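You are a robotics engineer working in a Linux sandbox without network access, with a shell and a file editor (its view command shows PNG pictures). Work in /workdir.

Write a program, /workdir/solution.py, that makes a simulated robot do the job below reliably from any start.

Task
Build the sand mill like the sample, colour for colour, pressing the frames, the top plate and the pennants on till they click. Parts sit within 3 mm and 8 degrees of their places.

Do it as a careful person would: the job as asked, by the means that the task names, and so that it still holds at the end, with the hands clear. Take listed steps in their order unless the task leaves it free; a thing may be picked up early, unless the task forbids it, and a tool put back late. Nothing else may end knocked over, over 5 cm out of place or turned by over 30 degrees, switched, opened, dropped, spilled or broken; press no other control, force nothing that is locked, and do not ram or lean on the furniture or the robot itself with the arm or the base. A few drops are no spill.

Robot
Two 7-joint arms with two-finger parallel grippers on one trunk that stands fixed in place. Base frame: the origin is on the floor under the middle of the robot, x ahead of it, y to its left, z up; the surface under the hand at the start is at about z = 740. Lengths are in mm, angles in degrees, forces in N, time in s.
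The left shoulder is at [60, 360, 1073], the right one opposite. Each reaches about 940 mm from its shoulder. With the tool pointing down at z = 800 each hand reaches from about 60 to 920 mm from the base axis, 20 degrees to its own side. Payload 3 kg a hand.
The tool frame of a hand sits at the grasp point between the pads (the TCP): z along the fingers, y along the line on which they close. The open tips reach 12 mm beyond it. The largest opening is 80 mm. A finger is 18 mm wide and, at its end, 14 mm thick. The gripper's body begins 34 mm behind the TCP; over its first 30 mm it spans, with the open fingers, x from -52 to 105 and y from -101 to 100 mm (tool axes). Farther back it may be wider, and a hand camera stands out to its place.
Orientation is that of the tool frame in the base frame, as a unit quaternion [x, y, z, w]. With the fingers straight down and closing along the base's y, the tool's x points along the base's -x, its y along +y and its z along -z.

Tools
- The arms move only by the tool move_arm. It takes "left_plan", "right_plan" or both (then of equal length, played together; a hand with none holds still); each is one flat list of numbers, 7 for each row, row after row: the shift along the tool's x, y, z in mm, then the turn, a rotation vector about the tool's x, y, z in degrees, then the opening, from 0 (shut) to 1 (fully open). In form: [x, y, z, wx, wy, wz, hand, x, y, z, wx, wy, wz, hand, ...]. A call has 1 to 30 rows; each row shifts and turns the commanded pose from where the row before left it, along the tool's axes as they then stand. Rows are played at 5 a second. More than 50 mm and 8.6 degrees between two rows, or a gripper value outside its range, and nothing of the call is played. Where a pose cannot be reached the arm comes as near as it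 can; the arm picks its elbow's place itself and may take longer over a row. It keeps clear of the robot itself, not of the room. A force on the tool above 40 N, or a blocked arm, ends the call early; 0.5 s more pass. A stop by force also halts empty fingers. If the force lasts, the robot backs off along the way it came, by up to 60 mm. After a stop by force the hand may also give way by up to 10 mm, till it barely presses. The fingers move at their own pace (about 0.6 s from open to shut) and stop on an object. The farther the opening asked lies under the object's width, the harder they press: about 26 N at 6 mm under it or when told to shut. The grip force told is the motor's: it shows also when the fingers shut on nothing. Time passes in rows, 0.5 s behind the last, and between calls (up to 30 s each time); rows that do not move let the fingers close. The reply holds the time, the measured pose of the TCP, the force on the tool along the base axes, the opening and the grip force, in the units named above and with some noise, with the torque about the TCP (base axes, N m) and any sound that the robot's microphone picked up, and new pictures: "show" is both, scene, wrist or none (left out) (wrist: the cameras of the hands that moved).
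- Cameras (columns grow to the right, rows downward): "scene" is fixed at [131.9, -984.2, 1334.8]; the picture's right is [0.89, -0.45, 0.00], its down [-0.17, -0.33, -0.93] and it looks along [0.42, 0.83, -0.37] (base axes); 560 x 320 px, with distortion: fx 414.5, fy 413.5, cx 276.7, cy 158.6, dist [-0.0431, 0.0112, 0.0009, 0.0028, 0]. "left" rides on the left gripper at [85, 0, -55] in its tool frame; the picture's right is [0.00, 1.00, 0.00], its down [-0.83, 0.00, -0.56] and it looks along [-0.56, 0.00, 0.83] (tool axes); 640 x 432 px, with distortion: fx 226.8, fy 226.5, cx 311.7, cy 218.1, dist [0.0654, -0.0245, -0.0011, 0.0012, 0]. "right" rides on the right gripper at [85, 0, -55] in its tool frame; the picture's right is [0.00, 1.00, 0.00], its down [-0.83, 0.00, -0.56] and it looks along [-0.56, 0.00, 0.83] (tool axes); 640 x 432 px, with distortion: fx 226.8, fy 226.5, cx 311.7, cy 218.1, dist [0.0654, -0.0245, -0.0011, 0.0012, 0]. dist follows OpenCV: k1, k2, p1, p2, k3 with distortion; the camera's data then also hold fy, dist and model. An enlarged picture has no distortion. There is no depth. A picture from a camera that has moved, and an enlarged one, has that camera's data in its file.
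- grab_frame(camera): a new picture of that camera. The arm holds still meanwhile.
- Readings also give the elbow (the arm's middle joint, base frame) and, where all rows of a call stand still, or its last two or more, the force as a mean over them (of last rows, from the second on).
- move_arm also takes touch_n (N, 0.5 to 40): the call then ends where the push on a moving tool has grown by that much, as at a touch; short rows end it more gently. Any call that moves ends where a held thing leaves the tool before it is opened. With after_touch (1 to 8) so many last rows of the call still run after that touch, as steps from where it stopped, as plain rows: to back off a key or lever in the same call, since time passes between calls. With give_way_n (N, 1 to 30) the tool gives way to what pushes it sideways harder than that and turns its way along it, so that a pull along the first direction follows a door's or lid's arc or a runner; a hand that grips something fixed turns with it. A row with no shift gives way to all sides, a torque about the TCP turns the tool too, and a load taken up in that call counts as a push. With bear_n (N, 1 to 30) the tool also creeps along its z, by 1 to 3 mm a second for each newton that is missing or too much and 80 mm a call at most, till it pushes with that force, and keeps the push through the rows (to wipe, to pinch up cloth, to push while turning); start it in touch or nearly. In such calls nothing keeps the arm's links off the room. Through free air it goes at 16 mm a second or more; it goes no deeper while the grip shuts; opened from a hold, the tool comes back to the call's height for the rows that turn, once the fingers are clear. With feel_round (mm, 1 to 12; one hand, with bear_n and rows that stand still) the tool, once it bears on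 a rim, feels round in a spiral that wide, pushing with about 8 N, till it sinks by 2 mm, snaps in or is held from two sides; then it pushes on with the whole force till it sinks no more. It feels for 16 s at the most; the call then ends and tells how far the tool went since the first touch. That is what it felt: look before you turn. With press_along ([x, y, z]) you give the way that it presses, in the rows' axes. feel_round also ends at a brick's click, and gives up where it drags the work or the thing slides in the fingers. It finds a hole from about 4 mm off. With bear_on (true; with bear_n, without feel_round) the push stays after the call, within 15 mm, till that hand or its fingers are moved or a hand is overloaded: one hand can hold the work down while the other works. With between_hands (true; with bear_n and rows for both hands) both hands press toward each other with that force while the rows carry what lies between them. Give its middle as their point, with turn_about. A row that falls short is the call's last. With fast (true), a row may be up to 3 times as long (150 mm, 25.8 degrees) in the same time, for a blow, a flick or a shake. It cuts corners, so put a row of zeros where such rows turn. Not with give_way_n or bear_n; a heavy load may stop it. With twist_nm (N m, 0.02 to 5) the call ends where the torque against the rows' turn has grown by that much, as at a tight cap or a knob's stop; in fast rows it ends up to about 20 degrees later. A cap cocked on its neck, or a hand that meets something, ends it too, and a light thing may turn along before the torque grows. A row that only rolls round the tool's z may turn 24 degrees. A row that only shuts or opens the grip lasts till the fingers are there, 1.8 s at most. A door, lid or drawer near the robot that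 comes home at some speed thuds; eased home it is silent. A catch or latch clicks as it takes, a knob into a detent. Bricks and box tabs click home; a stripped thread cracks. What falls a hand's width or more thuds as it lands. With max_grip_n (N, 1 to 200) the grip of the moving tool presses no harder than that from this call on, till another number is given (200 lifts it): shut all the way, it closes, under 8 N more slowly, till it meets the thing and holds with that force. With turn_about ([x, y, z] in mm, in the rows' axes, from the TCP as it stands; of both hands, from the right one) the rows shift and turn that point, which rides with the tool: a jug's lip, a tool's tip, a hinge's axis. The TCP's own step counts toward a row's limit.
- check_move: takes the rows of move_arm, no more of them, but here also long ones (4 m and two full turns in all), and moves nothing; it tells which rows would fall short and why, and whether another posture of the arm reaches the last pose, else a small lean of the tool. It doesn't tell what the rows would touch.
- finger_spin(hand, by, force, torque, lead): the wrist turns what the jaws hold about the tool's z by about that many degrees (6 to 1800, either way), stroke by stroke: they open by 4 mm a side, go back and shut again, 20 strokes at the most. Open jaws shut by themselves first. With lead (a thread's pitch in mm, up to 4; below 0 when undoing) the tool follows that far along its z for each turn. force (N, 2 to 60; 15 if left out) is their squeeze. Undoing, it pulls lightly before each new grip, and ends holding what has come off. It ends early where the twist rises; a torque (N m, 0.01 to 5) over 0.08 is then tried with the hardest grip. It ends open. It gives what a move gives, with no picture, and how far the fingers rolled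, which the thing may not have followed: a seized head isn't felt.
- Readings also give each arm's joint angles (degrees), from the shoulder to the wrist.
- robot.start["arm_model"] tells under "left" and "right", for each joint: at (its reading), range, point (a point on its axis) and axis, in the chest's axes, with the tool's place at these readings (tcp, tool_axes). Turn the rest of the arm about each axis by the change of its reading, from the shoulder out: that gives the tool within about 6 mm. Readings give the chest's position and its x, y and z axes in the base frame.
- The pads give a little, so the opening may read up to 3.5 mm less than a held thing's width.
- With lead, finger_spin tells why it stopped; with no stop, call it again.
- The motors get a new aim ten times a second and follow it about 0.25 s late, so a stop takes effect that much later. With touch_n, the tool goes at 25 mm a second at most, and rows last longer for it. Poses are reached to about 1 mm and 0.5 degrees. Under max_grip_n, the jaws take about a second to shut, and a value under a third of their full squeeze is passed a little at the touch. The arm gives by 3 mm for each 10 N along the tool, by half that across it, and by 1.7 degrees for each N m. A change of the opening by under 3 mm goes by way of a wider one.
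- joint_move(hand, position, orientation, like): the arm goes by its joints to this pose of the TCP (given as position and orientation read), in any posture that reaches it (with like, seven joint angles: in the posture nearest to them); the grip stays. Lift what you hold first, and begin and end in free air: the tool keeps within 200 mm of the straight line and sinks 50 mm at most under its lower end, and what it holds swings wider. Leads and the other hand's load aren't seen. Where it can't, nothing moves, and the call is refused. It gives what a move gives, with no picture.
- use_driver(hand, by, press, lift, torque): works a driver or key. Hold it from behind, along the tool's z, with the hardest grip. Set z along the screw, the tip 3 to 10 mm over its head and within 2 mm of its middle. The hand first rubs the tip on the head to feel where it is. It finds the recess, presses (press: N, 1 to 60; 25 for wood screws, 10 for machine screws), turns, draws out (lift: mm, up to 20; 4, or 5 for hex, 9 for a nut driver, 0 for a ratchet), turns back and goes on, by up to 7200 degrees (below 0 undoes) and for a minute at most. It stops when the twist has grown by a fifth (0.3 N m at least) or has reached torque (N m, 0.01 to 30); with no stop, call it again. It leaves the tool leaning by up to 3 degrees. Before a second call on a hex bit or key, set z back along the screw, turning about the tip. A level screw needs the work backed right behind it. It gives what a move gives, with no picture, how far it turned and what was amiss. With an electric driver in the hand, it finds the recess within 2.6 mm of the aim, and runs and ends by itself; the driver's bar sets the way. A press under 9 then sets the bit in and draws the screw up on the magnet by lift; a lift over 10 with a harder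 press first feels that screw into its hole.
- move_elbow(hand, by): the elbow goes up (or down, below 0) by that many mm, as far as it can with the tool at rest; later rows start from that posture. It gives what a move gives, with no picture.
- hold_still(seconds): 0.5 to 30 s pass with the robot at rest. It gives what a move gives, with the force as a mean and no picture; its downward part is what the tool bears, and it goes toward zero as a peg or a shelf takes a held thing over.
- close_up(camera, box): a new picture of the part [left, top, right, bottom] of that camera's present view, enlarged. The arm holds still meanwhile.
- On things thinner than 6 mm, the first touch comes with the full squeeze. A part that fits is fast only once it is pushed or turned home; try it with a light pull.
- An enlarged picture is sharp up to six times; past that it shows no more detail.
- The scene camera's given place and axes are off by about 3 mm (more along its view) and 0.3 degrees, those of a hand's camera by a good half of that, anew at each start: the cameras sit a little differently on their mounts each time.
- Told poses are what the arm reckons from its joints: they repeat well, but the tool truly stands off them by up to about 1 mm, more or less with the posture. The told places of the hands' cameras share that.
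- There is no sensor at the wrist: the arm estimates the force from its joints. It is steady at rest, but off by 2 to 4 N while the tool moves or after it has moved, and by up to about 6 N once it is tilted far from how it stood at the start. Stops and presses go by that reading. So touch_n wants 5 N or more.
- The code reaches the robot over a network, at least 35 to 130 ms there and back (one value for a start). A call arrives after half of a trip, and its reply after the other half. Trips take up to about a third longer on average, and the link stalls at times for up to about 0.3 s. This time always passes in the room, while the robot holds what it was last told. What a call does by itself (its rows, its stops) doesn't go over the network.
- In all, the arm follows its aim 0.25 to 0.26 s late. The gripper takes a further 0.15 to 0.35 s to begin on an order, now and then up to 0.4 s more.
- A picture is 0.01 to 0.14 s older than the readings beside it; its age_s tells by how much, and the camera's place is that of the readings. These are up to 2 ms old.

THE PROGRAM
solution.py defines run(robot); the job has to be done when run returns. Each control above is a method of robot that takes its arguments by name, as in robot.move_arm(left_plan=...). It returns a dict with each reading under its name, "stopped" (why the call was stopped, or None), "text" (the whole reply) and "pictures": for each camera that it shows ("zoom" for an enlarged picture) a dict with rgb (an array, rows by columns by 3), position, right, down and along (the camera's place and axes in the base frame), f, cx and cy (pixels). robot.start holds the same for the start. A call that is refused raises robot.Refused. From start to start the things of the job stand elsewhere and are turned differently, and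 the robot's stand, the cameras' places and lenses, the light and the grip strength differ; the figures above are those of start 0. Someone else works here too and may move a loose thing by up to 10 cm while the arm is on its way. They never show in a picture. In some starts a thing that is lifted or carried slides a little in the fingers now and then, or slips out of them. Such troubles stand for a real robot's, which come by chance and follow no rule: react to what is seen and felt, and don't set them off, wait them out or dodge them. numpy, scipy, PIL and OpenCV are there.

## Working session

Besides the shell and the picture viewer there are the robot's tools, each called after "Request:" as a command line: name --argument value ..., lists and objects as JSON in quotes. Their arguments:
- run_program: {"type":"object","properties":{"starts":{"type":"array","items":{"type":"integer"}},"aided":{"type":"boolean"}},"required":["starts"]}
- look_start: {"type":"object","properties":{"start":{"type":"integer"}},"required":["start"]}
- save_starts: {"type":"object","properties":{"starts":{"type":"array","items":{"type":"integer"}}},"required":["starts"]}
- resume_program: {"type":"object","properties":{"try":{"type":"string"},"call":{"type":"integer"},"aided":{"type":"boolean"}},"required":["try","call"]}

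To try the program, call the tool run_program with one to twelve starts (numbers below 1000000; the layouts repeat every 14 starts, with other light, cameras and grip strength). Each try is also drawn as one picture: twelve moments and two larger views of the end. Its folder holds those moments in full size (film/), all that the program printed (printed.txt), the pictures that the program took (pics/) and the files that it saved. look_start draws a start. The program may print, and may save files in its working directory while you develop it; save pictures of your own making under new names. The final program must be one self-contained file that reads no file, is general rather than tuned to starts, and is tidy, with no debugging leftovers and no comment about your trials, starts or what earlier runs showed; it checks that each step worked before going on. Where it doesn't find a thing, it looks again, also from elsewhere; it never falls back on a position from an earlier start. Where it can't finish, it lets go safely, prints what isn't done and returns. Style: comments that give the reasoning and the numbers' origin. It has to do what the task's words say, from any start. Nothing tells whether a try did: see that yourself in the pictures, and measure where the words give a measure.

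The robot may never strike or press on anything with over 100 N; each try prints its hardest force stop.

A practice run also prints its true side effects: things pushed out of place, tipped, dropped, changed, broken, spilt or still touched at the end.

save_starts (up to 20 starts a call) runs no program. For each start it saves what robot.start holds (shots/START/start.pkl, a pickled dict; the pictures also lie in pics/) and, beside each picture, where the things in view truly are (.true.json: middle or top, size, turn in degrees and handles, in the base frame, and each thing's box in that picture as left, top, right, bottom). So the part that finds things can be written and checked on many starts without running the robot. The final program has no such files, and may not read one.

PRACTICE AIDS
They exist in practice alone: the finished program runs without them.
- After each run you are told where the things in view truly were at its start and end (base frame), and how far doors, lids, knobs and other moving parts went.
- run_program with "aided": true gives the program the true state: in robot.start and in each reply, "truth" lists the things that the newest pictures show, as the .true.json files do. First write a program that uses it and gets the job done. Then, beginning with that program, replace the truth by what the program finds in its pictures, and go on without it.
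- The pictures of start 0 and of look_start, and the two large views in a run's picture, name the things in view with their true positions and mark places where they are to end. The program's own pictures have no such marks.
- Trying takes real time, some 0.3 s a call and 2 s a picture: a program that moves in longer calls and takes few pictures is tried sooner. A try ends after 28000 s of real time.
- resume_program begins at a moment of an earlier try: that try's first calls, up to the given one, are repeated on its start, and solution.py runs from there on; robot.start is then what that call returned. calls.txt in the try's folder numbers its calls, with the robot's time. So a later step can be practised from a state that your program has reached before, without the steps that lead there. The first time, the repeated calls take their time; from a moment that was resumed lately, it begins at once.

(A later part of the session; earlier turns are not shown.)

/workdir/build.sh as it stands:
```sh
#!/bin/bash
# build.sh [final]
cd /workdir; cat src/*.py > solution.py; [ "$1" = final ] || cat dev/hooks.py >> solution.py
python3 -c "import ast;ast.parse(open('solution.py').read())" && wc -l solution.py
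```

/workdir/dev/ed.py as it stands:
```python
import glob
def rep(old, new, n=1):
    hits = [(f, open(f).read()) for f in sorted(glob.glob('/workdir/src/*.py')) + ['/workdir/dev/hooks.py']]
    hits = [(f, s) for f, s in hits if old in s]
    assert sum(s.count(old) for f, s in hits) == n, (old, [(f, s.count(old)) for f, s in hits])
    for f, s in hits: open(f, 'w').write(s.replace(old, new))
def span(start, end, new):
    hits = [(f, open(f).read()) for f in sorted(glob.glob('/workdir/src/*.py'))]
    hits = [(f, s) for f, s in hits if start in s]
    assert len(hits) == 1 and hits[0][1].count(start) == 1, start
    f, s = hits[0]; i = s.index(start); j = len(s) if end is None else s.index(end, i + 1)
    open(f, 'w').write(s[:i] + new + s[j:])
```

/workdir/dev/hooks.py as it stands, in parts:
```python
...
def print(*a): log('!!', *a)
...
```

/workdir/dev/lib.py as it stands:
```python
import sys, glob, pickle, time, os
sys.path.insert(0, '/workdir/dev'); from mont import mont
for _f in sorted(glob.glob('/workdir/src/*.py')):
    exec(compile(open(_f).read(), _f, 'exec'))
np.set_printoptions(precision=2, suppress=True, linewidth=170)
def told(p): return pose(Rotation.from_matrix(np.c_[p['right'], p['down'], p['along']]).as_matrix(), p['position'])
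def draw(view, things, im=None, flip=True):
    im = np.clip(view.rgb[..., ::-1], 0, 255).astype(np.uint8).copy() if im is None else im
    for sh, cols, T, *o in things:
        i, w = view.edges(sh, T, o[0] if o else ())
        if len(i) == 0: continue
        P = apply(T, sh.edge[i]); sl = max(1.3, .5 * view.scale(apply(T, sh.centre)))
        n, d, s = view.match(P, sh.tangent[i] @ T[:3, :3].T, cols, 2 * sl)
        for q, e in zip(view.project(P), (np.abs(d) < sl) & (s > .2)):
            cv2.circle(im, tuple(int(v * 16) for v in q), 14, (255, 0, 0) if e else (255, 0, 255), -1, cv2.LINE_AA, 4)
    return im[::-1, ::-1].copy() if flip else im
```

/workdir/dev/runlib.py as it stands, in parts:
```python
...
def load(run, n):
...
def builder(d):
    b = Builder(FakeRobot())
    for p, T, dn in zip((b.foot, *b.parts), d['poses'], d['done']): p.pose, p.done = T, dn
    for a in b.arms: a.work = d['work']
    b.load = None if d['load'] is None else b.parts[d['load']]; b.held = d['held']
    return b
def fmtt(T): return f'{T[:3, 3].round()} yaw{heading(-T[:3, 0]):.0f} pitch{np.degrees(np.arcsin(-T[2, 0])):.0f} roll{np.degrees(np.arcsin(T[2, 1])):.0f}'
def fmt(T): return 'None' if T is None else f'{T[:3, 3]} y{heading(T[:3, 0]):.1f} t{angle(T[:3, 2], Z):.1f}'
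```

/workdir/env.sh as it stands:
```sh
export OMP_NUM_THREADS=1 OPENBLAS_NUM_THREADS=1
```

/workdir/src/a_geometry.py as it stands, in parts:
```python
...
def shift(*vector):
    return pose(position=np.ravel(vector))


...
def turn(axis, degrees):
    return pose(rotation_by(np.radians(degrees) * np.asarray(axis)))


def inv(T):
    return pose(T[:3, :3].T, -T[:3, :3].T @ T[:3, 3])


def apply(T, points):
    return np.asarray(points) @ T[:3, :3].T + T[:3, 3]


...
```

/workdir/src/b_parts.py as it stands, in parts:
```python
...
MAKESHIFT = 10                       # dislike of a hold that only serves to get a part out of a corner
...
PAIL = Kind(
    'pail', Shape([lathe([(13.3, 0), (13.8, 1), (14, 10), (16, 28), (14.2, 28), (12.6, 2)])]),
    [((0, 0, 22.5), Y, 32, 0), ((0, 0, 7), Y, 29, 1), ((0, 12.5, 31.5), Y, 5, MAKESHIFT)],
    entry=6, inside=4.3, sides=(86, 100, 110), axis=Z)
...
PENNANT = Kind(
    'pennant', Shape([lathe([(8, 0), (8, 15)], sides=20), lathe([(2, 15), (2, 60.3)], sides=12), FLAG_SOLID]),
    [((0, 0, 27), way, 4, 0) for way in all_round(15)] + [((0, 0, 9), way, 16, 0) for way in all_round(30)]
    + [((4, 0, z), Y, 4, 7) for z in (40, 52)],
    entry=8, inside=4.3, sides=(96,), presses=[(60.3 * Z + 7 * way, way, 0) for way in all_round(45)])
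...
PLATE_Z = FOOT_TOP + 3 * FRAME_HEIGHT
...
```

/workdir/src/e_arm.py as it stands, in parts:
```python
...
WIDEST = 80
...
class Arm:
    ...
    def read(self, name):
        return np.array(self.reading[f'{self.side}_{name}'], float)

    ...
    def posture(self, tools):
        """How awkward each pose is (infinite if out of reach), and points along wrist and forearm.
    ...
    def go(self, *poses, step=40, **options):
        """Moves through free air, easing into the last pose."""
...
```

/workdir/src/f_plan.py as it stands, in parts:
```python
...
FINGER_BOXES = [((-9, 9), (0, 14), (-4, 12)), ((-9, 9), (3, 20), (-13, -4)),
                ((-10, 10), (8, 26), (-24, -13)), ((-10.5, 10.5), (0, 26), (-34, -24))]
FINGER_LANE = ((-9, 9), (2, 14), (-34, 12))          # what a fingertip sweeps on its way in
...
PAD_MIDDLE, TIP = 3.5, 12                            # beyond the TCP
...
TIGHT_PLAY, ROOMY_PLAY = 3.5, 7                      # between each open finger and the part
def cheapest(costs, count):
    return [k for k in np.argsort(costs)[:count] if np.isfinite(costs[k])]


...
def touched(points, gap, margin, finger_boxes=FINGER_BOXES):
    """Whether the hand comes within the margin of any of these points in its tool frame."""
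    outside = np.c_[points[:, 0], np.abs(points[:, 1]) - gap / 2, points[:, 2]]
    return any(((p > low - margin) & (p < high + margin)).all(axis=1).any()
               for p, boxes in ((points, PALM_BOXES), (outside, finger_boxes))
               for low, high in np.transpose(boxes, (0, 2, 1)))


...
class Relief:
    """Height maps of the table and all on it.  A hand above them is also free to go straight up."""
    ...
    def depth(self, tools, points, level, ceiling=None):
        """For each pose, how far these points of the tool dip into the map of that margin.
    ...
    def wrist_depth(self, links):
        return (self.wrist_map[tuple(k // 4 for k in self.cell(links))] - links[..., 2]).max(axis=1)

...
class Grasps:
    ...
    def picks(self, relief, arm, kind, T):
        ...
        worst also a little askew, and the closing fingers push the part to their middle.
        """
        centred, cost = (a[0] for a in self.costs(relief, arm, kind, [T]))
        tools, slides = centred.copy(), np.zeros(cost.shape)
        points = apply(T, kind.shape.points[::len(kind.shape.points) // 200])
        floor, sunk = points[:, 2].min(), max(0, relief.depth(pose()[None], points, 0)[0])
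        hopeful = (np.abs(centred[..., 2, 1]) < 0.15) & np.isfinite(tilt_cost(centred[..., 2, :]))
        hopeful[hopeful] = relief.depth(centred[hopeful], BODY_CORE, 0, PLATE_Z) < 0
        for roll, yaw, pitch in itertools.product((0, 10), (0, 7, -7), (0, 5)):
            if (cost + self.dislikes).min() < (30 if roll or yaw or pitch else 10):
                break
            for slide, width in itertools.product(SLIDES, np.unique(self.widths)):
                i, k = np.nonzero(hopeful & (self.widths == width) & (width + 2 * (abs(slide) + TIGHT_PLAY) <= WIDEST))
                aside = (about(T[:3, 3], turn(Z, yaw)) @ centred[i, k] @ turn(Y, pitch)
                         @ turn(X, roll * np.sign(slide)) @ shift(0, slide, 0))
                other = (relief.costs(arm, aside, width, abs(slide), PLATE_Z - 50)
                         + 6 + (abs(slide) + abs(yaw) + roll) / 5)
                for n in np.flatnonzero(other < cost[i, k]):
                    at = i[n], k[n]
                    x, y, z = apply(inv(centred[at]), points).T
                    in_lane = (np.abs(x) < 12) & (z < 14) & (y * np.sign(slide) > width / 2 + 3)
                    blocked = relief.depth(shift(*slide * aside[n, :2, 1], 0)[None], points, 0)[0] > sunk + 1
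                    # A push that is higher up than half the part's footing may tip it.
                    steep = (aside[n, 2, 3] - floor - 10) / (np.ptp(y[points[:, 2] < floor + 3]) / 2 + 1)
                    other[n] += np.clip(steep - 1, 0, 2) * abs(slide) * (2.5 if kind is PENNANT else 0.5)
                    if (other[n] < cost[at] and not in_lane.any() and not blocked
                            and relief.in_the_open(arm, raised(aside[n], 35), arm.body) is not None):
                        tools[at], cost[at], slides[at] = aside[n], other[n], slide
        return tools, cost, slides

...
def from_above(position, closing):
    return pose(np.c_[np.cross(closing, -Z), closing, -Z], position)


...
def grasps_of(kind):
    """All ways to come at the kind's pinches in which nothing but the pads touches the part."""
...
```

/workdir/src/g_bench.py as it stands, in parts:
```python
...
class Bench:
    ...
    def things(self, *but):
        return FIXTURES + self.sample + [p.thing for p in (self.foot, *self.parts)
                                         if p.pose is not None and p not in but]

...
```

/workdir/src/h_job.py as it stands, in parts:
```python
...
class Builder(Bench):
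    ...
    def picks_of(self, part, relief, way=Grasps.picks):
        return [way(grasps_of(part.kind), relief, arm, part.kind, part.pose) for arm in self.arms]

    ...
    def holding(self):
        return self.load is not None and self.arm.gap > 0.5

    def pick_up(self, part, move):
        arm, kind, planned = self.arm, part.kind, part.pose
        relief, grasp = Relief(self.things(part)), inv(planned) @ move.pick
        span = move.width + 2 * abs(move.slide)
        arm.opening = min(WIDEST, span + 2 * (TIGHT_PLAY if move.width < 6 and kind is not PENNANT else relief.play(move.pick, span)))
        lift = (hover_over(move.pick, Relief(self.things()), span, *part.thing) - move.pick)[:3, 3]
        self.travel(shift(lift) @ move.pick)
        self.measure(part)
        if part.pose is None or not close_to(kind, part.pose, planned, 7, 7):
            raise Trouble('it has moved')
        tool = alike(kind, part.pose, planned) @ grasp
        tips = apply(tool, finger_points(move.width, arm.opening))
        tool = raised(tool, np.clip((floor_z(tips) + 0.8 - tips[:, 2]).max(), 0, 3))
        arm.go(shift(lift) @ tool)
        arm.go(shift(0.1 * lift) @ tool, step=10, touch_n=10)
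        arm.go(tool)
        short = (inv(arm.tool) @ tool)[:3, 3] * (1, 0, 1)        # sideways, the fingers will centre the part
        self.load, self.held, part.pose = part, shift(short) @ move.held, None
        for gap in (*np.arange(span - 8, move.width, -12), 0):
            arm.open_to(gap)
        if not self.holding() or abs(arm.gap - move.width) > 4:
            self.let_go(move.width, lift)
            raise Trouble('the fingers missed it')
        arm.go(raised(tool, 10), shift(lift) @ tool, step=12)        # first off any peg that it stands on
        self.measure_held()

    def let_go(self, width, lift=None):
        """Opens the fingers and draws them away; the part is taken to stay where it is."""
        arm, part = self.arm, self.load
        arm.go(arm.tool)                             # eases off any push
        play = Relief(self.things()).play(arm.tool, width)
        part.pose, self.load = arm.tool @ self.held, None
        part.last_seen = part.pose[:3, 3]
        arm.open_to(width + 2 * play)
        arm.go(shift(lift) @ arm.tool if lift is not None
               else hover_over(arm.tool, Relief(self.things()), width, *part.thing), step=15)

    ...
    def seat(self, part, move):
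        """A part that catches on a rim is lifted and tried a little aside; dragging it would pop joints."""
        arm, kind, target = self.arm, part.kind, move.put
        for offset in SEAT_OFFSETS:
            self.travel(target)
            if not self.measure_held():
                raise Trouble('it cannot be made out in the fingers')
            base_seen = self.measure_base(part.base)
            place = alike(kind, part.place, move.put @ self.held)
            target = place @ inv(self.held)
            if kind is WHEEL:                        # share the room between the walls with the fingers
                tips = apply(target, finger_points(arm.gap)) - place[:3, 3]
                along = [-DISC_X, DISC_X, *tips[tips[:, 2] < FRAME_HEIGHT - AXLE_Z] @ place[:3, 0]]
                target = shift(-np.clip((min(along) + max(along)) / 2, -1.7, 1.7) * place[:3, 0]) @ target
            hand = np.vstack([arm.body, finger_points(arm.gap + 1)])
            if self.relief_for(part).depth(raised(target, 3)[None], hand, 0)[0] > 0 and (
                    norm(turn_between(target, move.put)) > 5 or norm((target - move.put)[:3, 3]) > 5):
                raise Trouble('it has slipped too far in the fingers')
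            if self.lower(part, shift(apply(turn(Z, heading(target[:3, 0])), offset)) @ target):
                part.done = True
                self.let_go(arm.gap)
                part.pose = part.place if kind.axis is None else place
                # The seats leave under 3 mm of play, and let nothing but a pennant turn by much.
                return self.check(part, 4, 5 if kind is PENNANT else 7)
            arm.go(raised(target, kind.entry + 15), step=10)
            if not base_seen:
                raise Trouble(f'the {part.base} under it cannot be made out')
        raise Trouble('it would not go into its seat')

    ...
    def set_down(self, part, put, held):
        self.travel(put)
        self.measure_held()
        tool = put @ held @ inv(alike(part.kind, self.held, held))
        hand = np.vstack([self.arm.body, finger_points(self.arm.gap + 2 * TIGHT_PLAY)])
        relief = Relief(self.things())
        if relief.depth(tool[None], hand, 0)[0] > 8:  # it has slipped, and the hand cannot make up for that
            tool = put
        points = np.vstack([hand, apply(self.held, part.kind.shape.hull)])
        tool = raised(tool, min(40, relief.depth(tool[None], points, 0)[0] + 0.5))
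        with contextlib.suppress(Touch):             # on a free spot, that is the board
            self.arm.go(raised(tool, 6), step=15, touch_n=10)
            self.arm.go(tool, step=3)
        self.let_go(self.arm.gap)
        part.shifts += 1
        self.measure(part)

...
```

```bash
cd /workdir && . ./env.sh && python3 - <<'EOF'
exec(open('dev/ed.py').read())
rep("itertools.product((0, 10), (0, 7, -7), (0, 5)):", "itertools.product((0, 10, 20), (0, 7, -7), (0, 5)):")
rep("other[n] += np.clip(steep - 1, 0, 2) * abs(slide) * (2.5 if kind is PENNANT else 0.5)", "other[n] += 2.5 * np.clip(steep - 1, 0, 2) * abs(slide)")
EOF
./build.sh; cat > /tmp/t1.py <<'EOF'
exec(open('/workdir/dev/runlib.py').read())
import time
for run, n in (('034_start75', 40), ('033_start61', 36), ('032_start47', 40)):
    v, d = load(run, n)
    b = builder(d)
    pail = [p for p in b.parts if p.kind is PAIL][0]
    print(run, fmt(pail.pose), [ (t['name'], apply(inv(d['work']), t['centre'])) for t in d['truth'] if 'pail' in t['name']])
    P = pail.pose
    for dx, dy in ((0,0),(2,0),(0,2),(-2,-2)):
        pail.pose = shift(dx, dy, 0) @ P
        rel = Relief(b.things(pail)); t=time.time()
        picks = b.picks_of(pail, rel)
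        g = grasps_of(PAIL)
        out = []
        for arm, (tools, cost, slides) in zip(b.arms, picks):
            c = cost + g.dislikes
            for k in cheapest(c.ravel(), 2):
                at = np.unravel_index(k, c.shape)
                out.append((c[at], f'   {arm.side} {c[at]:.1f} w{g.widths[at[1]]} s{slides[at]} {fmtt(tools[at])}'))
        print(' ', dx, dy, '%.1fs' % (time.time()-t)); [print(o[1]) for o in sorted(out)]
EOF
python3 /tmp/t1.py
```

```text
2440 solution.py
034_start75 [ 69.93 159.3  -11.83] y-18.7 t0.0 [('purple pail', array([ 68.77, 159.43,   2.  ]))]
  0 0 1.2s
   right 42.0 w5 s10.0 [ 49. 153.  20.] yaw105 pitch25 roll-18
   right 49.4 w5 s19.0 [ 41. 149.  17.] yaw112 pitch20 roll-19
  2 0 1.2s
   right 41.8 w5 s10.0 [ 51. 153.  20.] yaw105 pitch25 roll-18
   right 49.3 w5 s19.0 [ 43. 149.  17.] yaw112 pitch20 roll-19
  0 2 1.1s
   right 46.5 w5 s19.0 [ 40. 154.  17.] yaw105 pitch25 roll-18
   right 47.7 w5 s19.0 [ 42. 150.  17.] yaw113 pitch20 roll-19
  -2 -2 1.7s
   right 41.8 w5 s10.0 [ 47. 151.  20.] yaw105 pitch25 roll-18
   right 54.1 w5 s19.0 [ 37. 153.  20.] yaw97 pitch30 roll-9
033_start61 [ 67.43 159.91 -11.8 ] y10.2 t0.0 [('purple pail', array([ 65.74, 159.76,   2.  ]))]
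  0 0 1.7s
   right 62.6 w5 s27.0 [ 29. 156.  19.] yaw97 pitch30 roll-9
   right 84.0 w5 s27.0 [ 29. 155.  19.] yaw98 pitch30 roll-9
  2 0 1.7s
   right 76.0 w5 s19.0 [ 39. 158.  17.] yaw97 pitch30 roll-17
   right 86.4 w5 s34.0 [ 24. 154.  17.] yaw98 pitch25 roll-9
  0 2 1.7s
   right 62.1 w5 s34.0 [ 22. 157.  18.] yaw98 pitch30 roll-9
   right 62.9 w5 s27.0 [ 29. 158.  19.] yaw97 pitch30 roll-9
  -2 -2 1.0s
   right 61.4 w5 s34.0 [ 20. 152.  17.] yaw98 pitch25 roll-9
   right 67.8 w5 s10.0 [ 43. 157.  21.] yaw90 pitch30 roll-9
032_start47 [ 67.22 158.84 -11.87] y-21.7 t0.0 [('purple pail', array([ 66.7 , 160.44,   2.  ]))]
  0 0 1.6s
   right 41.5 w5 s10.0 [ 46. 153.  20.] yaw105 pitch25 roll-18
   right 48.8 w5 s19.0 [ 39. 148.  17.] yaw112 pitch20 roll-19
  2 0 1.7s
   right 41.4 w5 s10.0 [ 48. 153.  20.] yaw105 pitch25 roll-18
   right 48.7 w5 s19.0 [ 41. 148.  17.] yaw112 pitch20 roll-19
  0 2 1.8s
   right 45.9 w5 s19.0 [ 38. 154.  17.] yaw105 pitch25 roll-18
   right 47.1 w5 s19.0 [ 39. 150.  17.] yaw112 pitch20 roll-19
  -2 -2 1.9s
   right 41.4 w5 s10.0 [ 44. 151.  20.] yaw105 pitch25 roll-18
   right 41.7 w5 s10.0 [ 45. 148.  20.] yaw113 pitch20 roll-19
```

```bash
cd /workdir && . ./env.sh && cat > /tmp/t2.py <<'EOF'
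exec(open('/workdir/dev/runlib.py').read())
for y in (11.5, 12, 12.5, 13):
  for z in (31.5, 30.5, 29.5, 28.5, 27):
    ok = []
    for pitch in range(-60, 61, 10):
        G = from_above((0, y, z), Y) @ turn(Y, pitch) @ shift(-PAD_MIDDLE * Z)
        if not touched(apply(inv(G), PAIL.shape.points), 5 + 5, 0, [*FINGER_BOXES, FINGER_LANE]): ok.append(pitch)
    print(y, z, ok)
v, d = load('033_start61', 36)
b = builder(d)
for p in b.parts: print(p, fmt(p.pose), p.done)
pail = [p for p in b.parts if p.kind is PAIL][0]
rel = Relief(b.things(pail)); arm = b.arms[1]
g = grasps_of(PAIL)
v2, d2 = load('032_start47', 40); b2 = builder(d2); pail2 = [p for p in b2.parts if p.kind is PAIL][0]
pail2.pose = pail.pose
tools, cost, slides = b2.picks_of(pail2, Relief(b2.things(pail2)))[1]
at = np.unravel_index(np.argmin(cost + g.dislikes), cost.shape); T = tools[at]; print(fmtt(T), cost[at], slides[at])
for bb in (b, b2):
    pl = [p for p in bb.parts if p.kind is PAIL][0]
    rel = Relief(bb.things(pl)); arm = bb.arms[1]
    s, links = arm.posture(T[None]); print(s, [rel.wrist_depth(links[:, k:k+1])[0].round() for k in range(8)], [rel.depth(T[None], arm.body, l, PLATE_Z - 50)[0] for l in range(3)], arm.shoulder)
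EOF
python3 /tmp/t2.py
```

```text
11.5 31.5 [-50, -40, -30, -20, -10, 0, 10, 20, 30, 40, 50]
11.5 30.5 [-50, -40, -30, -20, -10, 0, 10, 20, 30, 40, 50]
11.5 29.5 [-40, -30, -20, -10, 0, 10, 20, 30, 40]
11.5 28.5 [-40, -30, -20, -10, 0, 10, 20, 30, 40]
11.5 27 [-30, -20, -10, 0, 10, 20, 30]
12 31.5 [-50, -40, -30, -20, -10, 0, 10, 20, 30, 40, 50]
12 30.5 [-50, -40, -30, -20, -10, 0, 10, 20, 30, 40, 50]
12 29.5 [-40, -30, -20, -10, 0, 10, 20, 30, 40]
12 28.5 [-40, -30, -20, -10, 0, 10, 20, 30, 40]
12 27 [-30, -20, -10, 0, 10, 20, 30]
12.5 31.5 [-50, -40, -30, -20, -10, 0, 10, 20, 30, 40, 50]
12.5 30.5 [-50, -40, -30, -20, -10, 0, 10, 20, 30, 40, 50]
12.5 29.5 [-40, -30, -20, -10, 0, 10, 20, 30, 40]
12.5 28.5 [-40, -30, -20, -10, 0, 10, 20, 30, 40]
12.5 27 [-30, -20, -10, 0, 10, 20, 30]
13 31.5 [-50, -40, -30, -20, -10, 0, 10, 20, 30, 40, 50]
13 30.5 [-50, -40, -20, -10, 0, 10, 20, 40, 50]
13 29.5 [-40, -30, -20, -10, 0, 10, 20, 30, 40]
13 28.5 [-30, -20, -10, 0, 10, 20, 30]
13 27 [-30, -20, -10, 0, 10, 20, 30]
white pan [-21.19   0.25   3.23] y0.6 t0.0 True
purple pail [ 67.43 159.91 -11.8 ] y10.2 t0.0 False
blue frame [-142.76  129.79   -0.81] y78.0 t17.7 False
yellow wheel [-228.2     0.79   18.12] y0.3 t1.3 False
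red frame [28.48 79.61  0.05] y177.3 t0.0 False
pink wheel [-260.67  -77.48   18.15] y-1.4 t8.8 False
green frame [-222.79   73.09   -0.19] y2.7 t0.0 False
orange wheel [-127.84    1.28   17.97] y-179.9 t1.9 False
white top plate [-84.43 -85.48  -0.31] y0.4 t0.0 False
yellow hopper [231.75 -22.53   0.32] y11.9 t0.0 False
green sieve [137.09 -32.2    0.52] y10.8 t0.0 False
red pennant [  16.78 -143.08  -11.78] y28.8 t0.5 False
red pennant [ 265.26 -102.87    0.15] y-128.4 t0.0 False
[ 46. 154.  20.] yaw105 pitch25 roll-18 31.496436506011992 10.0
[2.17] [np.float64(-76.0), np.float64(-85.0), np.float64(-148.0), np.float64(-238.0), np.float64(-84.0), np.float64(-45.0), np.float64(-38.0), np.float64(-52.0)] [np.float64(24.912498474121094), np.float64(27.56186294555664), np.float64(4931.736328125)] [ 292.79 -652.9   321.1 ]
[2.09] [np.float64(-105.0), np.float64(-61.0), np.float64(-107.0), np.float64(-239.0), np.float64(-74.0), np.float64(-15.0), np.float64(-8.0), np.float64(-22.0)] [np.float64(-1.0), np.float64(-1.0), np.float64(4931.736328125)] [ 291.51 -652.84  321.1 ]
```

```bash
cd /workdir && . ./env.sh && python3 - <<'EOF'
exec(open('dev/ed.py').read())
rep("((0, 12.5, 31.5), Y, 5, MAKESHIFT)", "((0, 12.5, 29.5), Y, 5, MAKESHIFT)")
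EOF
./build.sh; python3 /tmp/t1.py | grep -A1 "^  [-0-9]" | grep -v "^--"
```

```text
2440 solution.py
  0 0 1.0s
   right 38.5 w5 s10.0 [ 49. 153.  18.] yaw105 pitch25 roll-18
  2 0 0.9s
   right 38.4 w5 s10.0 [ 51. 153.  18.] yaw105 pitch25 roll-18
  0 2 0.9s
   right 40.0 w5 s19.0 [ 40. 154.  15.] yaw105 pitch25 roll-18
  -2 -2 1.1s
   right 38.3 w5 s10.0 [ 47. 151.  18.] yaw105 pitch25 roll-18
  0 0 1.2s
   right 74.7 w5 s27.0 [ 29. 155.  17.] yaw98 pitch30 roll-9
  2 0 1.2s
   right 74.8 w5 s34.0 [ 24. 154.  15.] yaw98 pitch25 roll-9
  0 2 1.2s
   right 75.0 w5 s27.0 [ 29. 157.  17.] yaw98 pitch30 roll-9
  -2 -2 1.2s
   right 64.3 w5 s10.0 [ 43. 157.  19.] yaw90 pitch30 roll-9
  0 0 1.2s
   right 38.1 w5 s10.0 [ 46. 153.  18.] yaw105 pitch25 roll-18
  2 0 1.2s
   right 38.0 w5 s10.0 [ 48. 153.  18.] yaw105 pitch25 roll-18
  0 2 1.2s
   right 39.4 w5 s19.0 [ 38. 154.  15.] yaw105 pitch25 roll-18
  -2 -2 0.9s
   right 38.0 w5 s10.0 [ 44. 151.  18.] yaw105 pitch25 roll-18
```

```bash
cd /workdir && . ./env.sh && python3 - <<'EOF'
exec(open('dev/ed.py').read())
rep("""        arm.opening = min(WIDEST, span + 2 * (TIGHT_PLAY if move.width < 6 and kind is not PENNANT else relief.play(move.pick, span)))
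""", """        by_rim = move.width < 6 and kind is not PENNANT          # then one finger has to fit inside the part
        arm.opening = min(WIDEST, span + 2 * (TIGHT_PLAY if by_rim else relief.play(move.pick, span)))
""")
rep("self.let_go(move.width, lift)", "self.let_go(lift)")
rep("self.let_go(arm.gap)", "self.let_go()")
rep("self.let_go(self.arm.gap)", "self.let_go()")
rep("""    def let_go(self, width, lift=None):
        \"\"\"Opens the fingers and draws them away; the part is taken to stay where it is.\"\"\"
        arm, part = self.arm, self.load
        arm.go(arm.tool)                             # eases off any push
        play = Relief(self.things()).play(arm.tool, width)
""", """    def let_go(self, lift=None):
        \"\"\"Opens the fingers and draws them away; the part is taken to stay where it is.\"\"\"
        arm, part, width = self.arm, self.load, self.arm.gap
        arm.go(arm.tool)                             # eases off any push
        play = Relief(self.things()).play(arm.tool, width) if self.holding() else 2
""")
EOF
./build.sh; grep -n "let_go" src/*.py; cat src/g_bench.py
```

```text
2441 solution.py
src/h_job.py:284:            self.let_go(lift)
src/h_job.py:289:    def let_go(self, lift=None):
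src/h_job.py:353:                self.let_go()
src/h_job.py:450:        self.let_go()


# ----------------------------------------------------------------------------------------------
# Knowing where everything is
# ----------------------------------------------------------------------------------------------

BOARD_LEVEL = 740 - TABLE_Z                          # in the base frame: the board lies on the table
# Places to look from: position of the TCP, yaw and lean.  The first three show the whole board,
# the others look round and over the mill.
LOOKOUTS = [((-190, -108, 285), 90, 8), ((0, -115, 285), 90, 10), ((190, -108, 285), 90, 8),
            ((-170, 20, 230), 40, 10), ((60, -90, 300), 100, 15), ((-60, -150, 200), 90, 0),
            ((230, -130, 200), 90, 0), ((-230, -130, 200), 90, 0)]
BEFORE_MILL = ((-5, -130, 290), 90, 30)
NOT_FOUND = 'it was not found'


class Part:
    def __init__(self, kind, colours, base=None, seat=(0, 0, 0)):
        self.kind, self.colours = kind, tuple(colours.split())
        self.base, self.seat = base, shift(seat)     # the part that it goes on, and where on it
        self.pose = None                             # None while it is unknown or in a hand
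        self.last_seen = np.zeros(3)
        self.done = False                            # whether it is in its seat,
        self.pressed = False                         # and has clicked there if it is of a kind that does
        self.shifts = 0                              # how often it has been set aside
        self.troubles = collections.Counter()

    def __str__(self):
        return f'{self.colours[-1]} {self.kind.name}'

    @property
    def finished(self):
        return self.done and (self.pressed or not self.kind.clicks)

    @property
    def given_up(self):
        return max(self.troubles.values(), default=0) >= 4 or sum(self.troubles.values()) + self.shifts >= 16

    @property
    def thing(self):
        return self.kind.shape, self.pose

    @property
    def looks(self):
        return self.kind.shape, self.colours, self.pose

    @property
    def design(self):
        """Its place on a foot that stands at the origin."""
        return self.base.design @ self.seat if self.base else pose()

    @property
    def place(self):
        return (self.base.pose if self.base.done else self.base.place) @ self.seat


def mill_parts():
    """The foot, then the parts in an order in which each can still be lowered into its place."""
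    foot = base = Part(FOOT, 'teal')
    parts = [foot, Part(PAN, 'white', foot, (TOWER_X, 0, 4.4)), Part(PAIL, 'purple', foot, (RING_X, 0, 4.4))]
    seat = (TOWER_X, 0, FOOT_TOP)
    for frame_colour, wheel_colour in (('blue', 'yellow'), ('red', 'pink'), ('green', 'orange')):
        base, seat = Part(FRAME, frame_colour, base, seat), (0, 0, FRAME_HEIGHT)
        parts += [base, Part(WHEEL, wheel_colour, base, (0, 0, AXLE_Z))]
    plate = Part(PLATE, 'white', base, seat)
    hopper = Part(HOPPER, 'yellow', plate, (0, 0, 1))
    return (parts + [plate, hopper, Part(SIEVE, 'green', hopper, (0, 0, 33.2))]
            + [Part(PENNANT, 'white red', plate, (44 * a, 0, 10)) for a in (1, -1)])


class Bench:
    """The two arms and what is known of the things before them.  One arm works at a time."""

    def __init__(self, robot):
        self.arms = [Arm(robot, side, shift(0, 0, BOARD_LEVEL)) for side in ('left', 'right')]
        self.arm = None
        self.foot, *self.parts = mill_parts()
        self.sample = [(p.kind.shape, shift(SAMPLE_AT) @ p.design) for p in (self.foot, *self.parts)]
        self.load = None                             # the part in the hand, and its pose in the tool frame
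        self.held = None

    def things(self, *but):
        return FIXTURES + self.sample + [p.thing for p in (self.foot, *self.parts)
                                         if p.pose is not None and p not in but]

    def loose(self):
        return [p for p in self.parts if not p.done and p.pose is not None]

    def top(self):
        """The highest part so far on the tower's axis."""
        return [p for p in (self.foot, *self.parts) if p.done and p.kind not in (PAN, PAIL, WHEEL, PENNANT)][-1]

    def travel(self, goal):
        """Takes the empty hand to the goal, or a loaded one to a safe height over it."""
        arm, relief, load = self.arm, Relief(self.things()), ()
        if self.load:
            load = room_for(self.load.kind, self.held)
            goal = relief.above(goal, load)
        route = relief.route(arm, arm.tool, goal, arm.opening, load)
        if arm.flipped and (route is None or arm.short_at(route) is not None):
            if route:
                arm.play(between(arm.aim, route[0], 20, 8))
            arm.unwind()
            route = relief.route(arm, arm.tool, goal, arm.opening, load)
        if route is None:
            raise Trouble('no free way')
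        arm.follow(route, 30 if self.load else 45)

    def use(self, arm):
        if self.arm not in (None, arm):
            self.travel(self.arm.rest)
        self.arm = arm

    def find_foot(self):
        """Sets the work frame on the bare foot; the sample's foot is too built over to pass for it."""
        for arm in self.arms:
            arm.calibrate()
        for yaw in (None, 0, 35, -35):
            finds = [(0, None)]
            for arm in self.arms:
                if yaw is not None:
                    arm.go(hand_pose(arm.rest[:3, 3], yaw, 15))
                wide = arm.look(apply(arm.tool @ CAMERA, [(-200, -200, 100), (200, 200, 100)]))
                for spot in spots(wide, 'teal', [])[:3]:
                    view = arm.look_at(FOOT.shape, shift(spot - FOOT.shape.centre), 45)
                    finds.append(recognise(view, FOOT, self.foot.colours, spot, [], [(0,)], 60))
            score, found = max(finds, key=first)
            if score > LIKELY:
                self.centre_on(found)
                self.foot.done = True
                for arm in self.arms:
                    arm.go(arm.rest)
                    arm.balance()
                return
        raise Trouble('the foot of the mill was not found')

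    def centre_on(self, foot):
        for arm in self.arms:
            arm.work = arm.work @ shift(*foot[:2, 3], 0) @ turn(Z, heading(foot[:3, 0]))
            arm.aim = arm.tool
        self.foot.pose = pose()

    def go_to_lookout(self, lookout):
        position, yaw, lean = lookout
        for back in (0, 30, 60, 90):
            T = hand_pose(position - back * Y, yaw, lean + back / 10)
            cost, arm = min(((arm.posture(T[None])[0][0] + (arm is not self.arm), arm)
                             for arm in self.arms), key=first)
            if cost < 3.5:
                break
        self.use(arm)
        arm.opening = WIDEST
        self.travel(T)

    def strip(self, x):
        """A picture of the table's whole depth, round this x."""
        return self.arm.look([(x + 130 * a, y, z) for a in SIDES for y, z in ((-180, -12), (180, 60))])

    def survey(self):
        """Measures the foot once more from nearer by, reads the sample and finds the loose parts."""
        self.go_to_lookout(LOOKOUTS[1])
        view = self.arm.look_at(FOOT.shape, pose(), 15)
        score, found = recognise(view, FOOT, self.foot.colours, FOOT.shape.centre, [], [(0,)], 15)
        if score > LIKELY:
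            self.centre_on(found)
        for k in (1, 0, 2) if self.arm is self.arms[0] else (1, 2, 0):
            x = LOOKOUTS[k][0][0]
            self.go_to_lookout(LOOKOUTS[k])
            if k == 2:
                self.read_sample()
            self.scan(x)

    def read_sample(self):
        """Gives the frames and the wheels their order by the colours seen on the sample."""
        view = self.arm.look(np.add(SAMPLE_AT, [(-80, -40, 0), (80, 40, PLATE_Z), (80, -40, PLATE_Z)]))
        for kind in (FRAME, WHEEL):
            parts = [p for p in self.parts if p.kind is kind]
            looks = [(p.colours, p.pose, p.last_seen) for p in parts]
            shown = np.zeros((3, 3))
            for level, part in enumerate(parts):
                points = apply(shift(SAMPLE_AT) @ part.design, kind.shape.points[::3])
                pixels = view.project(points[view.in_sight(points, self.sample)])
                if len(pixels):
                    shown[level] = [sample(view.tint(look[0]), pixels[None]).mean() for look in looks]
            order = max(itertools.permutations(range(3)), key=lambda o: shown[range(3), o].sum())
            for part, k in zip(parts, order):
                part.colours, part.pose, part.last_seen = looks[k]

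    def identify(self, view, parts, near, reach):
        """Which of these parts is near this point?  Toppled poses are tried only if others fail."""
        best = (0, None, None)
        for groups in (UPRIGHT, TOPPLED):
            if best[0] < SURE:
                for part in {p.kind: p for p in parts[::-1]}.values():
                    found = recognise(view, part.kind, part.colours, near, self.things(part), groups, reach)
                    best = max(best, (*found, part), key=first)
        return best

    def credible(self, view, part, T):
        """A white part is easily fancied on the grey board.  A dull one counts only once a search has failed."""
        shape, others = part.kind.shape, self.things(part)
        return 'white' not in part.colours or shows_all_round(view, shape, part.colours, T, others) and (
            part.kind is PENNANT or part.troubles[NOT_FOUND] or outshines(view, shape, T, others))

    def try_spot(self, view, parts, spot):
        """Takes the pose of whichever of these parts a close look shows to be at the spot."""
        score, T, part = self.identify(view, parts, spot, 35)
        if score < 0.2:
            return
        close = self.arm.look_at(part.kind.shape, T, 14)
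        score, T, part = self.identify(close, parts if score < SURE else [part], apply(T, part.kind.shape.centre), 12)
        if score < LIKELY or apply(T, part.kind.shape.centre)[1] < TABLE[0, 1]:
            return
        known = any(p.kind is part.kind and p.pose is not None and close_to(p.kind, p.pose, T, 10, 181)
                    for p in self.parts)
        if not known and self.credible(close, part, T):
            part.pose, part.last_seen = T, T[:3, 3]

    def scan(self, x):
        """On a strip of the table, forgets the parts that have gone and looks for all missing ones."""
        view = self.strip(x)
        for part in self.loose():
            if abs(part.pose[0, 3] - x) < 120:
                score = support(view, *part.looks, self.things(part))
                if score is not None and score < LIKELY:
                    self.measure(part)
        for colour in [*PLASTICS, 'white']:
            tried = []
            while len(tried) < 5:
                missing = [p for p in self.parts if p.pose is None and colour in p.colours]
                fresh = [s for s in (spots(view, colour, self.things()) if missing else [])
                         if on_table(s) and abs(s[0] - x) < 150 and all(norm(s - t) > 25 for t in tried)]
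                if not fresh:
                    break
                tried.append(fresh[0])
                self.try_spot(view, missing, fresh[0])

    def look_on_mill(self, part):
        top = self.top()
        spot = np.array([TOWER_X, 0, apply(top.pose, top.kind.shape.hull)[:, 2].max() + 10])
        self.go_to_lookout((spot + (0, -50, 80), 90, 10))
        self.try_spot(self.arm.look_at(FRAME.shape, shift(spot - FRAME.shape.centre), 40), [part], spot)

    def look_from(self, lookout):
        with contextlib.suppress(Trouble):
            self.go_to_lookout(lookout)
            self.scan(lookout[0][0] + 200 * np.cos(np.radians(lookout[1])))

    def look_round(self, part):
        """Looks over the whole board again, first where this part was; others may have moved, too."""
        for lookout in sorted(LOOKOUTS[:3], key=lambda l: abs(l[0][0] - part.last_seen[0])):
            self.look_from(lookout)

    def search(self, part):
        """Looks for a part that the look round the board has not shown: on the mill, then from elsewhere."""
        with contextlib.suppress(Trouble):
            self.look_on_mill(part)
        for lookout in LOOKOUTS[3:] + LOOKOUTS[:3]:
            if part.pose is None:
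                self.look_from(lookout)
        if part.pose is None:
            raise Trouble(NOT_FOUND)

    def measure(self, part):
        """Takes a loose part's pose afresh from close by; forgets it if the part is not there."""
        kind, others = part.kind, self.things(part)
        view = self.arm.look_at(*part.thing, 10)
        score, T = settle(view, kind, part.colours, refine(view, kind, part.colours, part.pose, others), others)
        if close_to(kind, part.pose, part.place, 5, 30):         # on its seat, its height is known
            P = fit_seated(view, kind, part.colours, part.pose, others)
            score, T = max((score, T), (likeness(view, kind, part.colours, P, others), P), key=first)
        if score < SURE:
            near = apply(part.pose, kind.shape.centre)
            score, T = max((score, T), self.identify(view, [part], near, 15)[:2], key=first)
        there = score > LIKELY and (close_to(kind, T, part.pose, 7, 15) or self.credible(view, part, T))
        part.pose = T if there else None

    def measure_held(self):
        """Takes the pose of the part in the hand, and says whether it could be made out.

        It may have swung between the pads or slid down as far as they are long.  The distance of a
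        thin pennant is hard to see, so there a pose near the known one is favoured.
        """
        kind, colours, tool = self.load.kind, self.load.colours, self.arm.tool
        guess = tool @ self.held

        def rated(T, favour=0.0):
            return favour + (support(view, kind.shape, colours, T) or 0), T

        view = self.arm.look_at(kind.shape, guess, 6)
        options = [rated(refine(view, kind, colours, guess, (), (5, 5, 5, 5, 5, 5))),
                   rated(refine(view, kind, colours, guess, (), UNMOVED), 0.12 * (kind is PENNANT))]
        if likeness(view, kind, colours, options[0][1]) < SURE:
            swings = [(tool @ turn(Y, a) @ turn(Z, b) @ self.held)[:3, :3]
                      for a in range(-48, 49, 6) for b in (-10, 0, 10)]
            for slid in (0, 12, 24):
                guesses = sweep(view, kind.shape, colours, apply(guess, kind.shape.centre) - slid * Z, swings, 18)
                options += [rated(with_flag(view, T, guess, ()) if kind is PENNANT else T, -0.05)
                            for T in best_fits(view, kind.shape, colours, guesses[:6], ())[:1]]
        score, T = max(options, key=first)
        centre, known = (apply(P, kind.shape.centre) for P in (T, guess))
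        if norm(centre - known) < 2:                 # so small a change in its distance is mostly noise
            ray = unit(centre - view.eye)
            T = shift(0.75 * ((known - centre) @ ray) * ray) @ T
        self.held = inv(tool) @ T
        return score > LIKELY

    def measure_base(self, base):
        """Takes the pose of the part of the mill that is to be built on, and says whether it could.

        From elsewhere it may have looked 3 mm off, so the fit begins at several places.
        """
        shape, colours, known = base.looks
        others = self.things(base) + [(self.load.kind.shape, self.arm.tool @ self.held)]
        view = self.arm.look_at(shape, known, 6)
        guesses = [known] + [shift(2.5 * side * axis) @ known for axis in (X, Y) for side in SIDES]
        T = best_fits(view, shape, colours, guesses, others, (5, 5, 0.5, 0.05, 0.05, 3), (3, 2.5, 2, 1.2, 0.8, 0.6))[0]
        seen = (support(view, shape, colours, T, others) or 0) > LIKELY
        if seen:
            base.pose = levelled(base.kind, T)
        return seen
```

Request:
run_program --starts '[75,89,103,87]' --aided true

```text
start 75: the program ran to its end; ended at 941 s after 749 calls; force stops 0; side effects: mill pail on the floor; picture: runs/036_start75/film.png
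truly, at the start (base frame, mm): white catch pan middle [630.0, -95.0, 760.0], turned -2.0 degrees; purple pail middle [874.0, -138.0, 754.0], turned -46.0 degrees; yellow mill wheel middle [717.0, 158.0, 770.0], turned -90.0 degrees; pink mill wheel middle [639.0, 191.0, 770.0], turned -92.0 degrees; orange mill wheel middle [717.0, 58.0, 770.0], turned -90.0 degrees; yellow hopper middle [690.0, -302.0, 773.0], turned -90.0 degrees; green sieve middle [682.0, -207.0, 760.0], turned -90.0 degrees; blue frame middle [854.0, 72.0, 779.0], turned 168.0 degrees; red frame middle [794.0, -99.0, 781.0], turned -93.0 degrees; green frame middle [789.0, 152.0, 781.0], turned 92.0 degrees; white top plate middle [630.0, 15.0, 761.0], turned -90.0 degrees; red pennant middle [575.0, -92.0, 770.0], turned -61.0 degrees; red pennant middle [605.0, -331.0, 782.0], turned 141.0 degrees; sample mill middle [793.0, -261.0, 878.0], turned -90.0 degrees; teal mill foot middle [715.0, -71.0, 767.0], turned -90.0 degrees; mill work board middle [717.0, -70.0, 751.0], turned -90.0 degrees
truly, at the end (base frame, mm): white catch pan middle [716.0, -51.0, 765.0], turned 90.0 degrees; purple pail middle [15.0, -497.0, 15.0], turned -84.0 degrees; yellow mill wheel middle [715.0, -51.0, 805.0], turned -90.0 degrees; pink mill wheel middle [716.0, -50.0, 857.0], turned -90.0 degrees; orange mill wheel middle [716.0, -50.0, 909.0], turned -89.0 degrees; yellow hopper middle [716.0, -51.0, 952.0], turned -90.0 degrees; green sieve middle [716.0, -50.0, 974.0], turned -75.0 degrees; blue frame middle [715.0, -51.0, 805.0], turned 90.0 degrees; red frame middle [715.0, -51.0, 857.0], turned -90.0 degrees; green frame middle [715.0, -51.0, 909.0], turned 90.0 degrees; white top plate middle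 [715.0, -51.0, 941.0], turned -89.0 degrees; red pennant middle [716.0, -101.0, 973.0], turned -90.0 degrees; red pennant middle [715.0, -13.0, 973.0], turned -88.0 degrees

start 89: the program ran to its end; ended at 791 s after 644 calls; force stops 0; side effects: none; picture: runs/036_start89/film.png
truly, at the start (base frame, mm): white catch pan middle [630.0, -95.0, 760.0], turned -2.0 degrees; purple pail middle [874.0, -138.0, 754.0], turned -46.0 degrees; yellow mill wheel middle [717.0, 158.0, 770.0], turned -90.0 degrees; pink mill wheel middle [639.0, 191.0, 770.0], turned -92.0 degrees; orange mill wheel middle [717.0, 58.0, 770.0], turned -90.0 degrees; yellow hopper middle [690.0, -302.0, 773.0], turned -90.0 degrees; green sieve middle [682.0, -207.0, 760.0], turned -90.0 degrees; blue frame middle [854.0, 72.0, 779.0], turned 168.0 degrees; red frame middle [794.0, -99.0, 781.0], turned -93.0 degrees; green frame middle [789.0, 152.0, 781.0], turned 92.0 degrees; white top plate middle [630.0, 15.0, 761.0], turned -90.0 degrees; red pennant middle [575.0, -92.0, 770.0], turned -61.0 degrees; red pennant middle [605.0, -331.0, 782.0], turned 141.0 degrees; sample mill middle [793.0, -261.0, 878.0], turned -90.0 degrees; paddle wheel axle middle [675.0, -459.0, 770.0], turned -90.0 degrees; teal mill foot middle [715.0, -71.0, 767.0], turned -90.0 degrees
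truly, at the end (base frame, mm): white catch pan middle [716.0, -50.0, 765.0], turned 90.0 degrees; purple pail middle [716.0, -115.0, 771.0], turned -9.0 degrees; yellow mill wheel middle [716.0, -52.0, 805.0], turned -90.0 degrees; pink mill wheel middle [716.0, -50.0, 857.0], turned -89.0 degrees; orange mill wheel middle [716.0, -51.0, 909.0], turned -90.0 degrees; yellow hopper middle [716.0, -51.0, 952.0], turned -90.0 degrees; green sieve middle [716.0, -51.0, 974.0], turned -75.0 degrees; blue frame middle [716.0, -51.0, 805.0], turned 90.0 degrees; red frame middle [716.0, -51.0, 857.0], turned -90.0 degrees; green frame middle [716.0, -51.0, 909.0], turned 90.0 degrees; white top plate middle [716.0, -51.0, 941.0], turned -90.0 degrees; red pennant middle [716.0, -102.0, 973.0], turned -91.0 degrees; red pennant middle [716.0, -14.0, 973.0], turned -90.0 degrees

start 103: the program ran to its end; ended at 953 s after 720 calls; force stops 0; side effects: mill pail on the floor; picture: runs/036_start103/film.png
truly, at the start (base frame, mm): white catch pan middle [630.0, -95.0, 760.0], turned -2.0 degrees; purple pail middle [874.0, -138.0, 754.0], turned -46.0 degrees; yellow mill wheel middle [717.0, 158.0, 770.0], turned -90.0 degrees; pink mill wheel middle [639.0, 191.0, 770.0], turned -92.0 degrees; orange mill wheel middle [717.0, 58.0, 770.0], turned -90.0 degrees; yellow hopper middle [690.0, -302.0, 773.0], turned -90.0 degrees; green sieve middle [682.0, -207.0, 760.0], turned -90.0 degrees; blue frame middle [854.0, 72.0, 779.0], turned 168.0 degrees; red frame middle [794.0, -99.0, 781.0], turned -93.0 degrees; green frame middle [789.0, 152.0, 781.0], turned 92.0 degrees; white top plate middle [630.0, 15.0, 761.0], turned -90.0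 degrees; red pennant middle [575.0, -92.0, 770.0], turned -61.0 degrees; red pennant middle [605.0, -331.0, 782.0], turned 141.0 degrees; sample mill middle [793.0, -261.0, 878.0], turned -90.0 degrees; paddle wheel axle middle [675.0, -459.0, 770.0], turned -90.0 degrees; teal mill foot middle [715.0, -71.0, 767.0], turned -90.0 degrees
truly, at the end (base frame, mm): white catch pan middle [714.0, -50.0, 765.0], turned 90.0 degrees; purple pail middle [485.0, -708.0, 15.0], turned 23.0 degrees; yellow mill wheel middle [715.0, -49.0, 805.0], turned -90.0 degrees; pink mill wheel middle [715.0, -50.0, 857.0], turned -90.0 degrees; orange mill wheel middle [716.0, -50.0, 909.0], turned -91.0 degrees; yellow hopper middle [716.0, -50.0, 952.0], turned -90.0 degrees; green sieve middle [716.0, -50.0, 974.0], turned -75.0 degrees; blue frame middle [715.0, -50.0, 805.0], turned 90.0 degrees; red frame middle [715.0, -50.0, 857.0], turned -90.0 degrees; green frame middle [715.0, -50.0, 909.0], turned 89.0 degrees; white top plate middle [715.0, -50.0, 941.0], turned -91.0 degrees; red pennant middle [715.0, -101.0, 973.0], turned -91.0 degrees; red pennant middle [716.0, -13.0, 973.0], turned -91.0 degrees

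start 87: the program ran to its end; ended at 871 s after 701 calls; force stops 0; side effects: none; picture: runs/036_start87/film.png
truly, at the start (base frame, mm): white catch pan middle [585.0, -133.0, 759.0], turned -122.0 degrees; purple pail middle [571.0, 66.0, 754.0], turned -19.0 degrees; yellow mill wheel middle [717.0, 208.0, 770.0], turned -90.0 degrees; pink mill wheel middle [617.0, 243.0, 770.0], turned -45.0 degrees; orange mill wheel middle [717.0, 108.0, 770.0], turned -90.0 degrees; yellow hopper middle [690.0, -252.0, 773.0], turned -90.0 degrees; green sieve middle [701.0, -126.0, 760.0], turned 0.0 degrees; blue frame middle [834.0, 115.0, 781.0], turned -145.0 degrees; red frame middle [861.0, -10.0, 777.0], turned 82.0 degrees; green frame middle [837.0, 226.0, 781.0], turned -75.0 degrees; white top plate middle [630.0, 65.0, 761.0], turned -90.0 degrees; red pennant middle [796.0, -106.0, 782.0], turned 62.0 degrees; red pennant middle [607.0, -249.0, 782.0], turned 9.0 degrees; sample mill middle [793.0, -211.0, 878.0], turned -90.0 degrees; teal mill foot middle [715.0, -21.0, 767.0], turned -90.0 degrees; paddle wheel axle middle [675.0, -409.0, 770.0], turned -90.0 degrees
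truly, at the end (base frame, mm): white catch pan middle [716.0, 0.0, 765.0], turned -90.0 degrees; purple pail middle [716.0, -64.0, 771.0], turned 26.0 degrees; yellow mill wheel middle [715.0, 0.0, 805.0], turned -90.0 degrees; pink mill wheel middle [716.0, 0.0, 857.0], turned -90.0 degrees; orange mill wheel middle [716.0, 0.0, 909.0], turned -90.0 degrees; yellow hopper middle [716.0, 0.0, 952.0], turned -90.0 degrees; green sieve middle [716.0, 0.0, 974.0], turned 105.0 degrees; blue frame middle [716.0, 0.0, 805.0], turned 90.0 degrees; red frame middle [716.0, 0.0, 857.0], turned 90.0 degrees; green frame middle [716.0, 0.0, 909.0], turned -90.0 degrees; white top plate middle [716.0, 0.0, 941.0], turned -90.0 degrees; red pennant middle [716.0, -51.0, 973.0], turned -90.0 degrees; red pennant middle [715.0, 37.0, 973.0], turned -90.0 degrees
```

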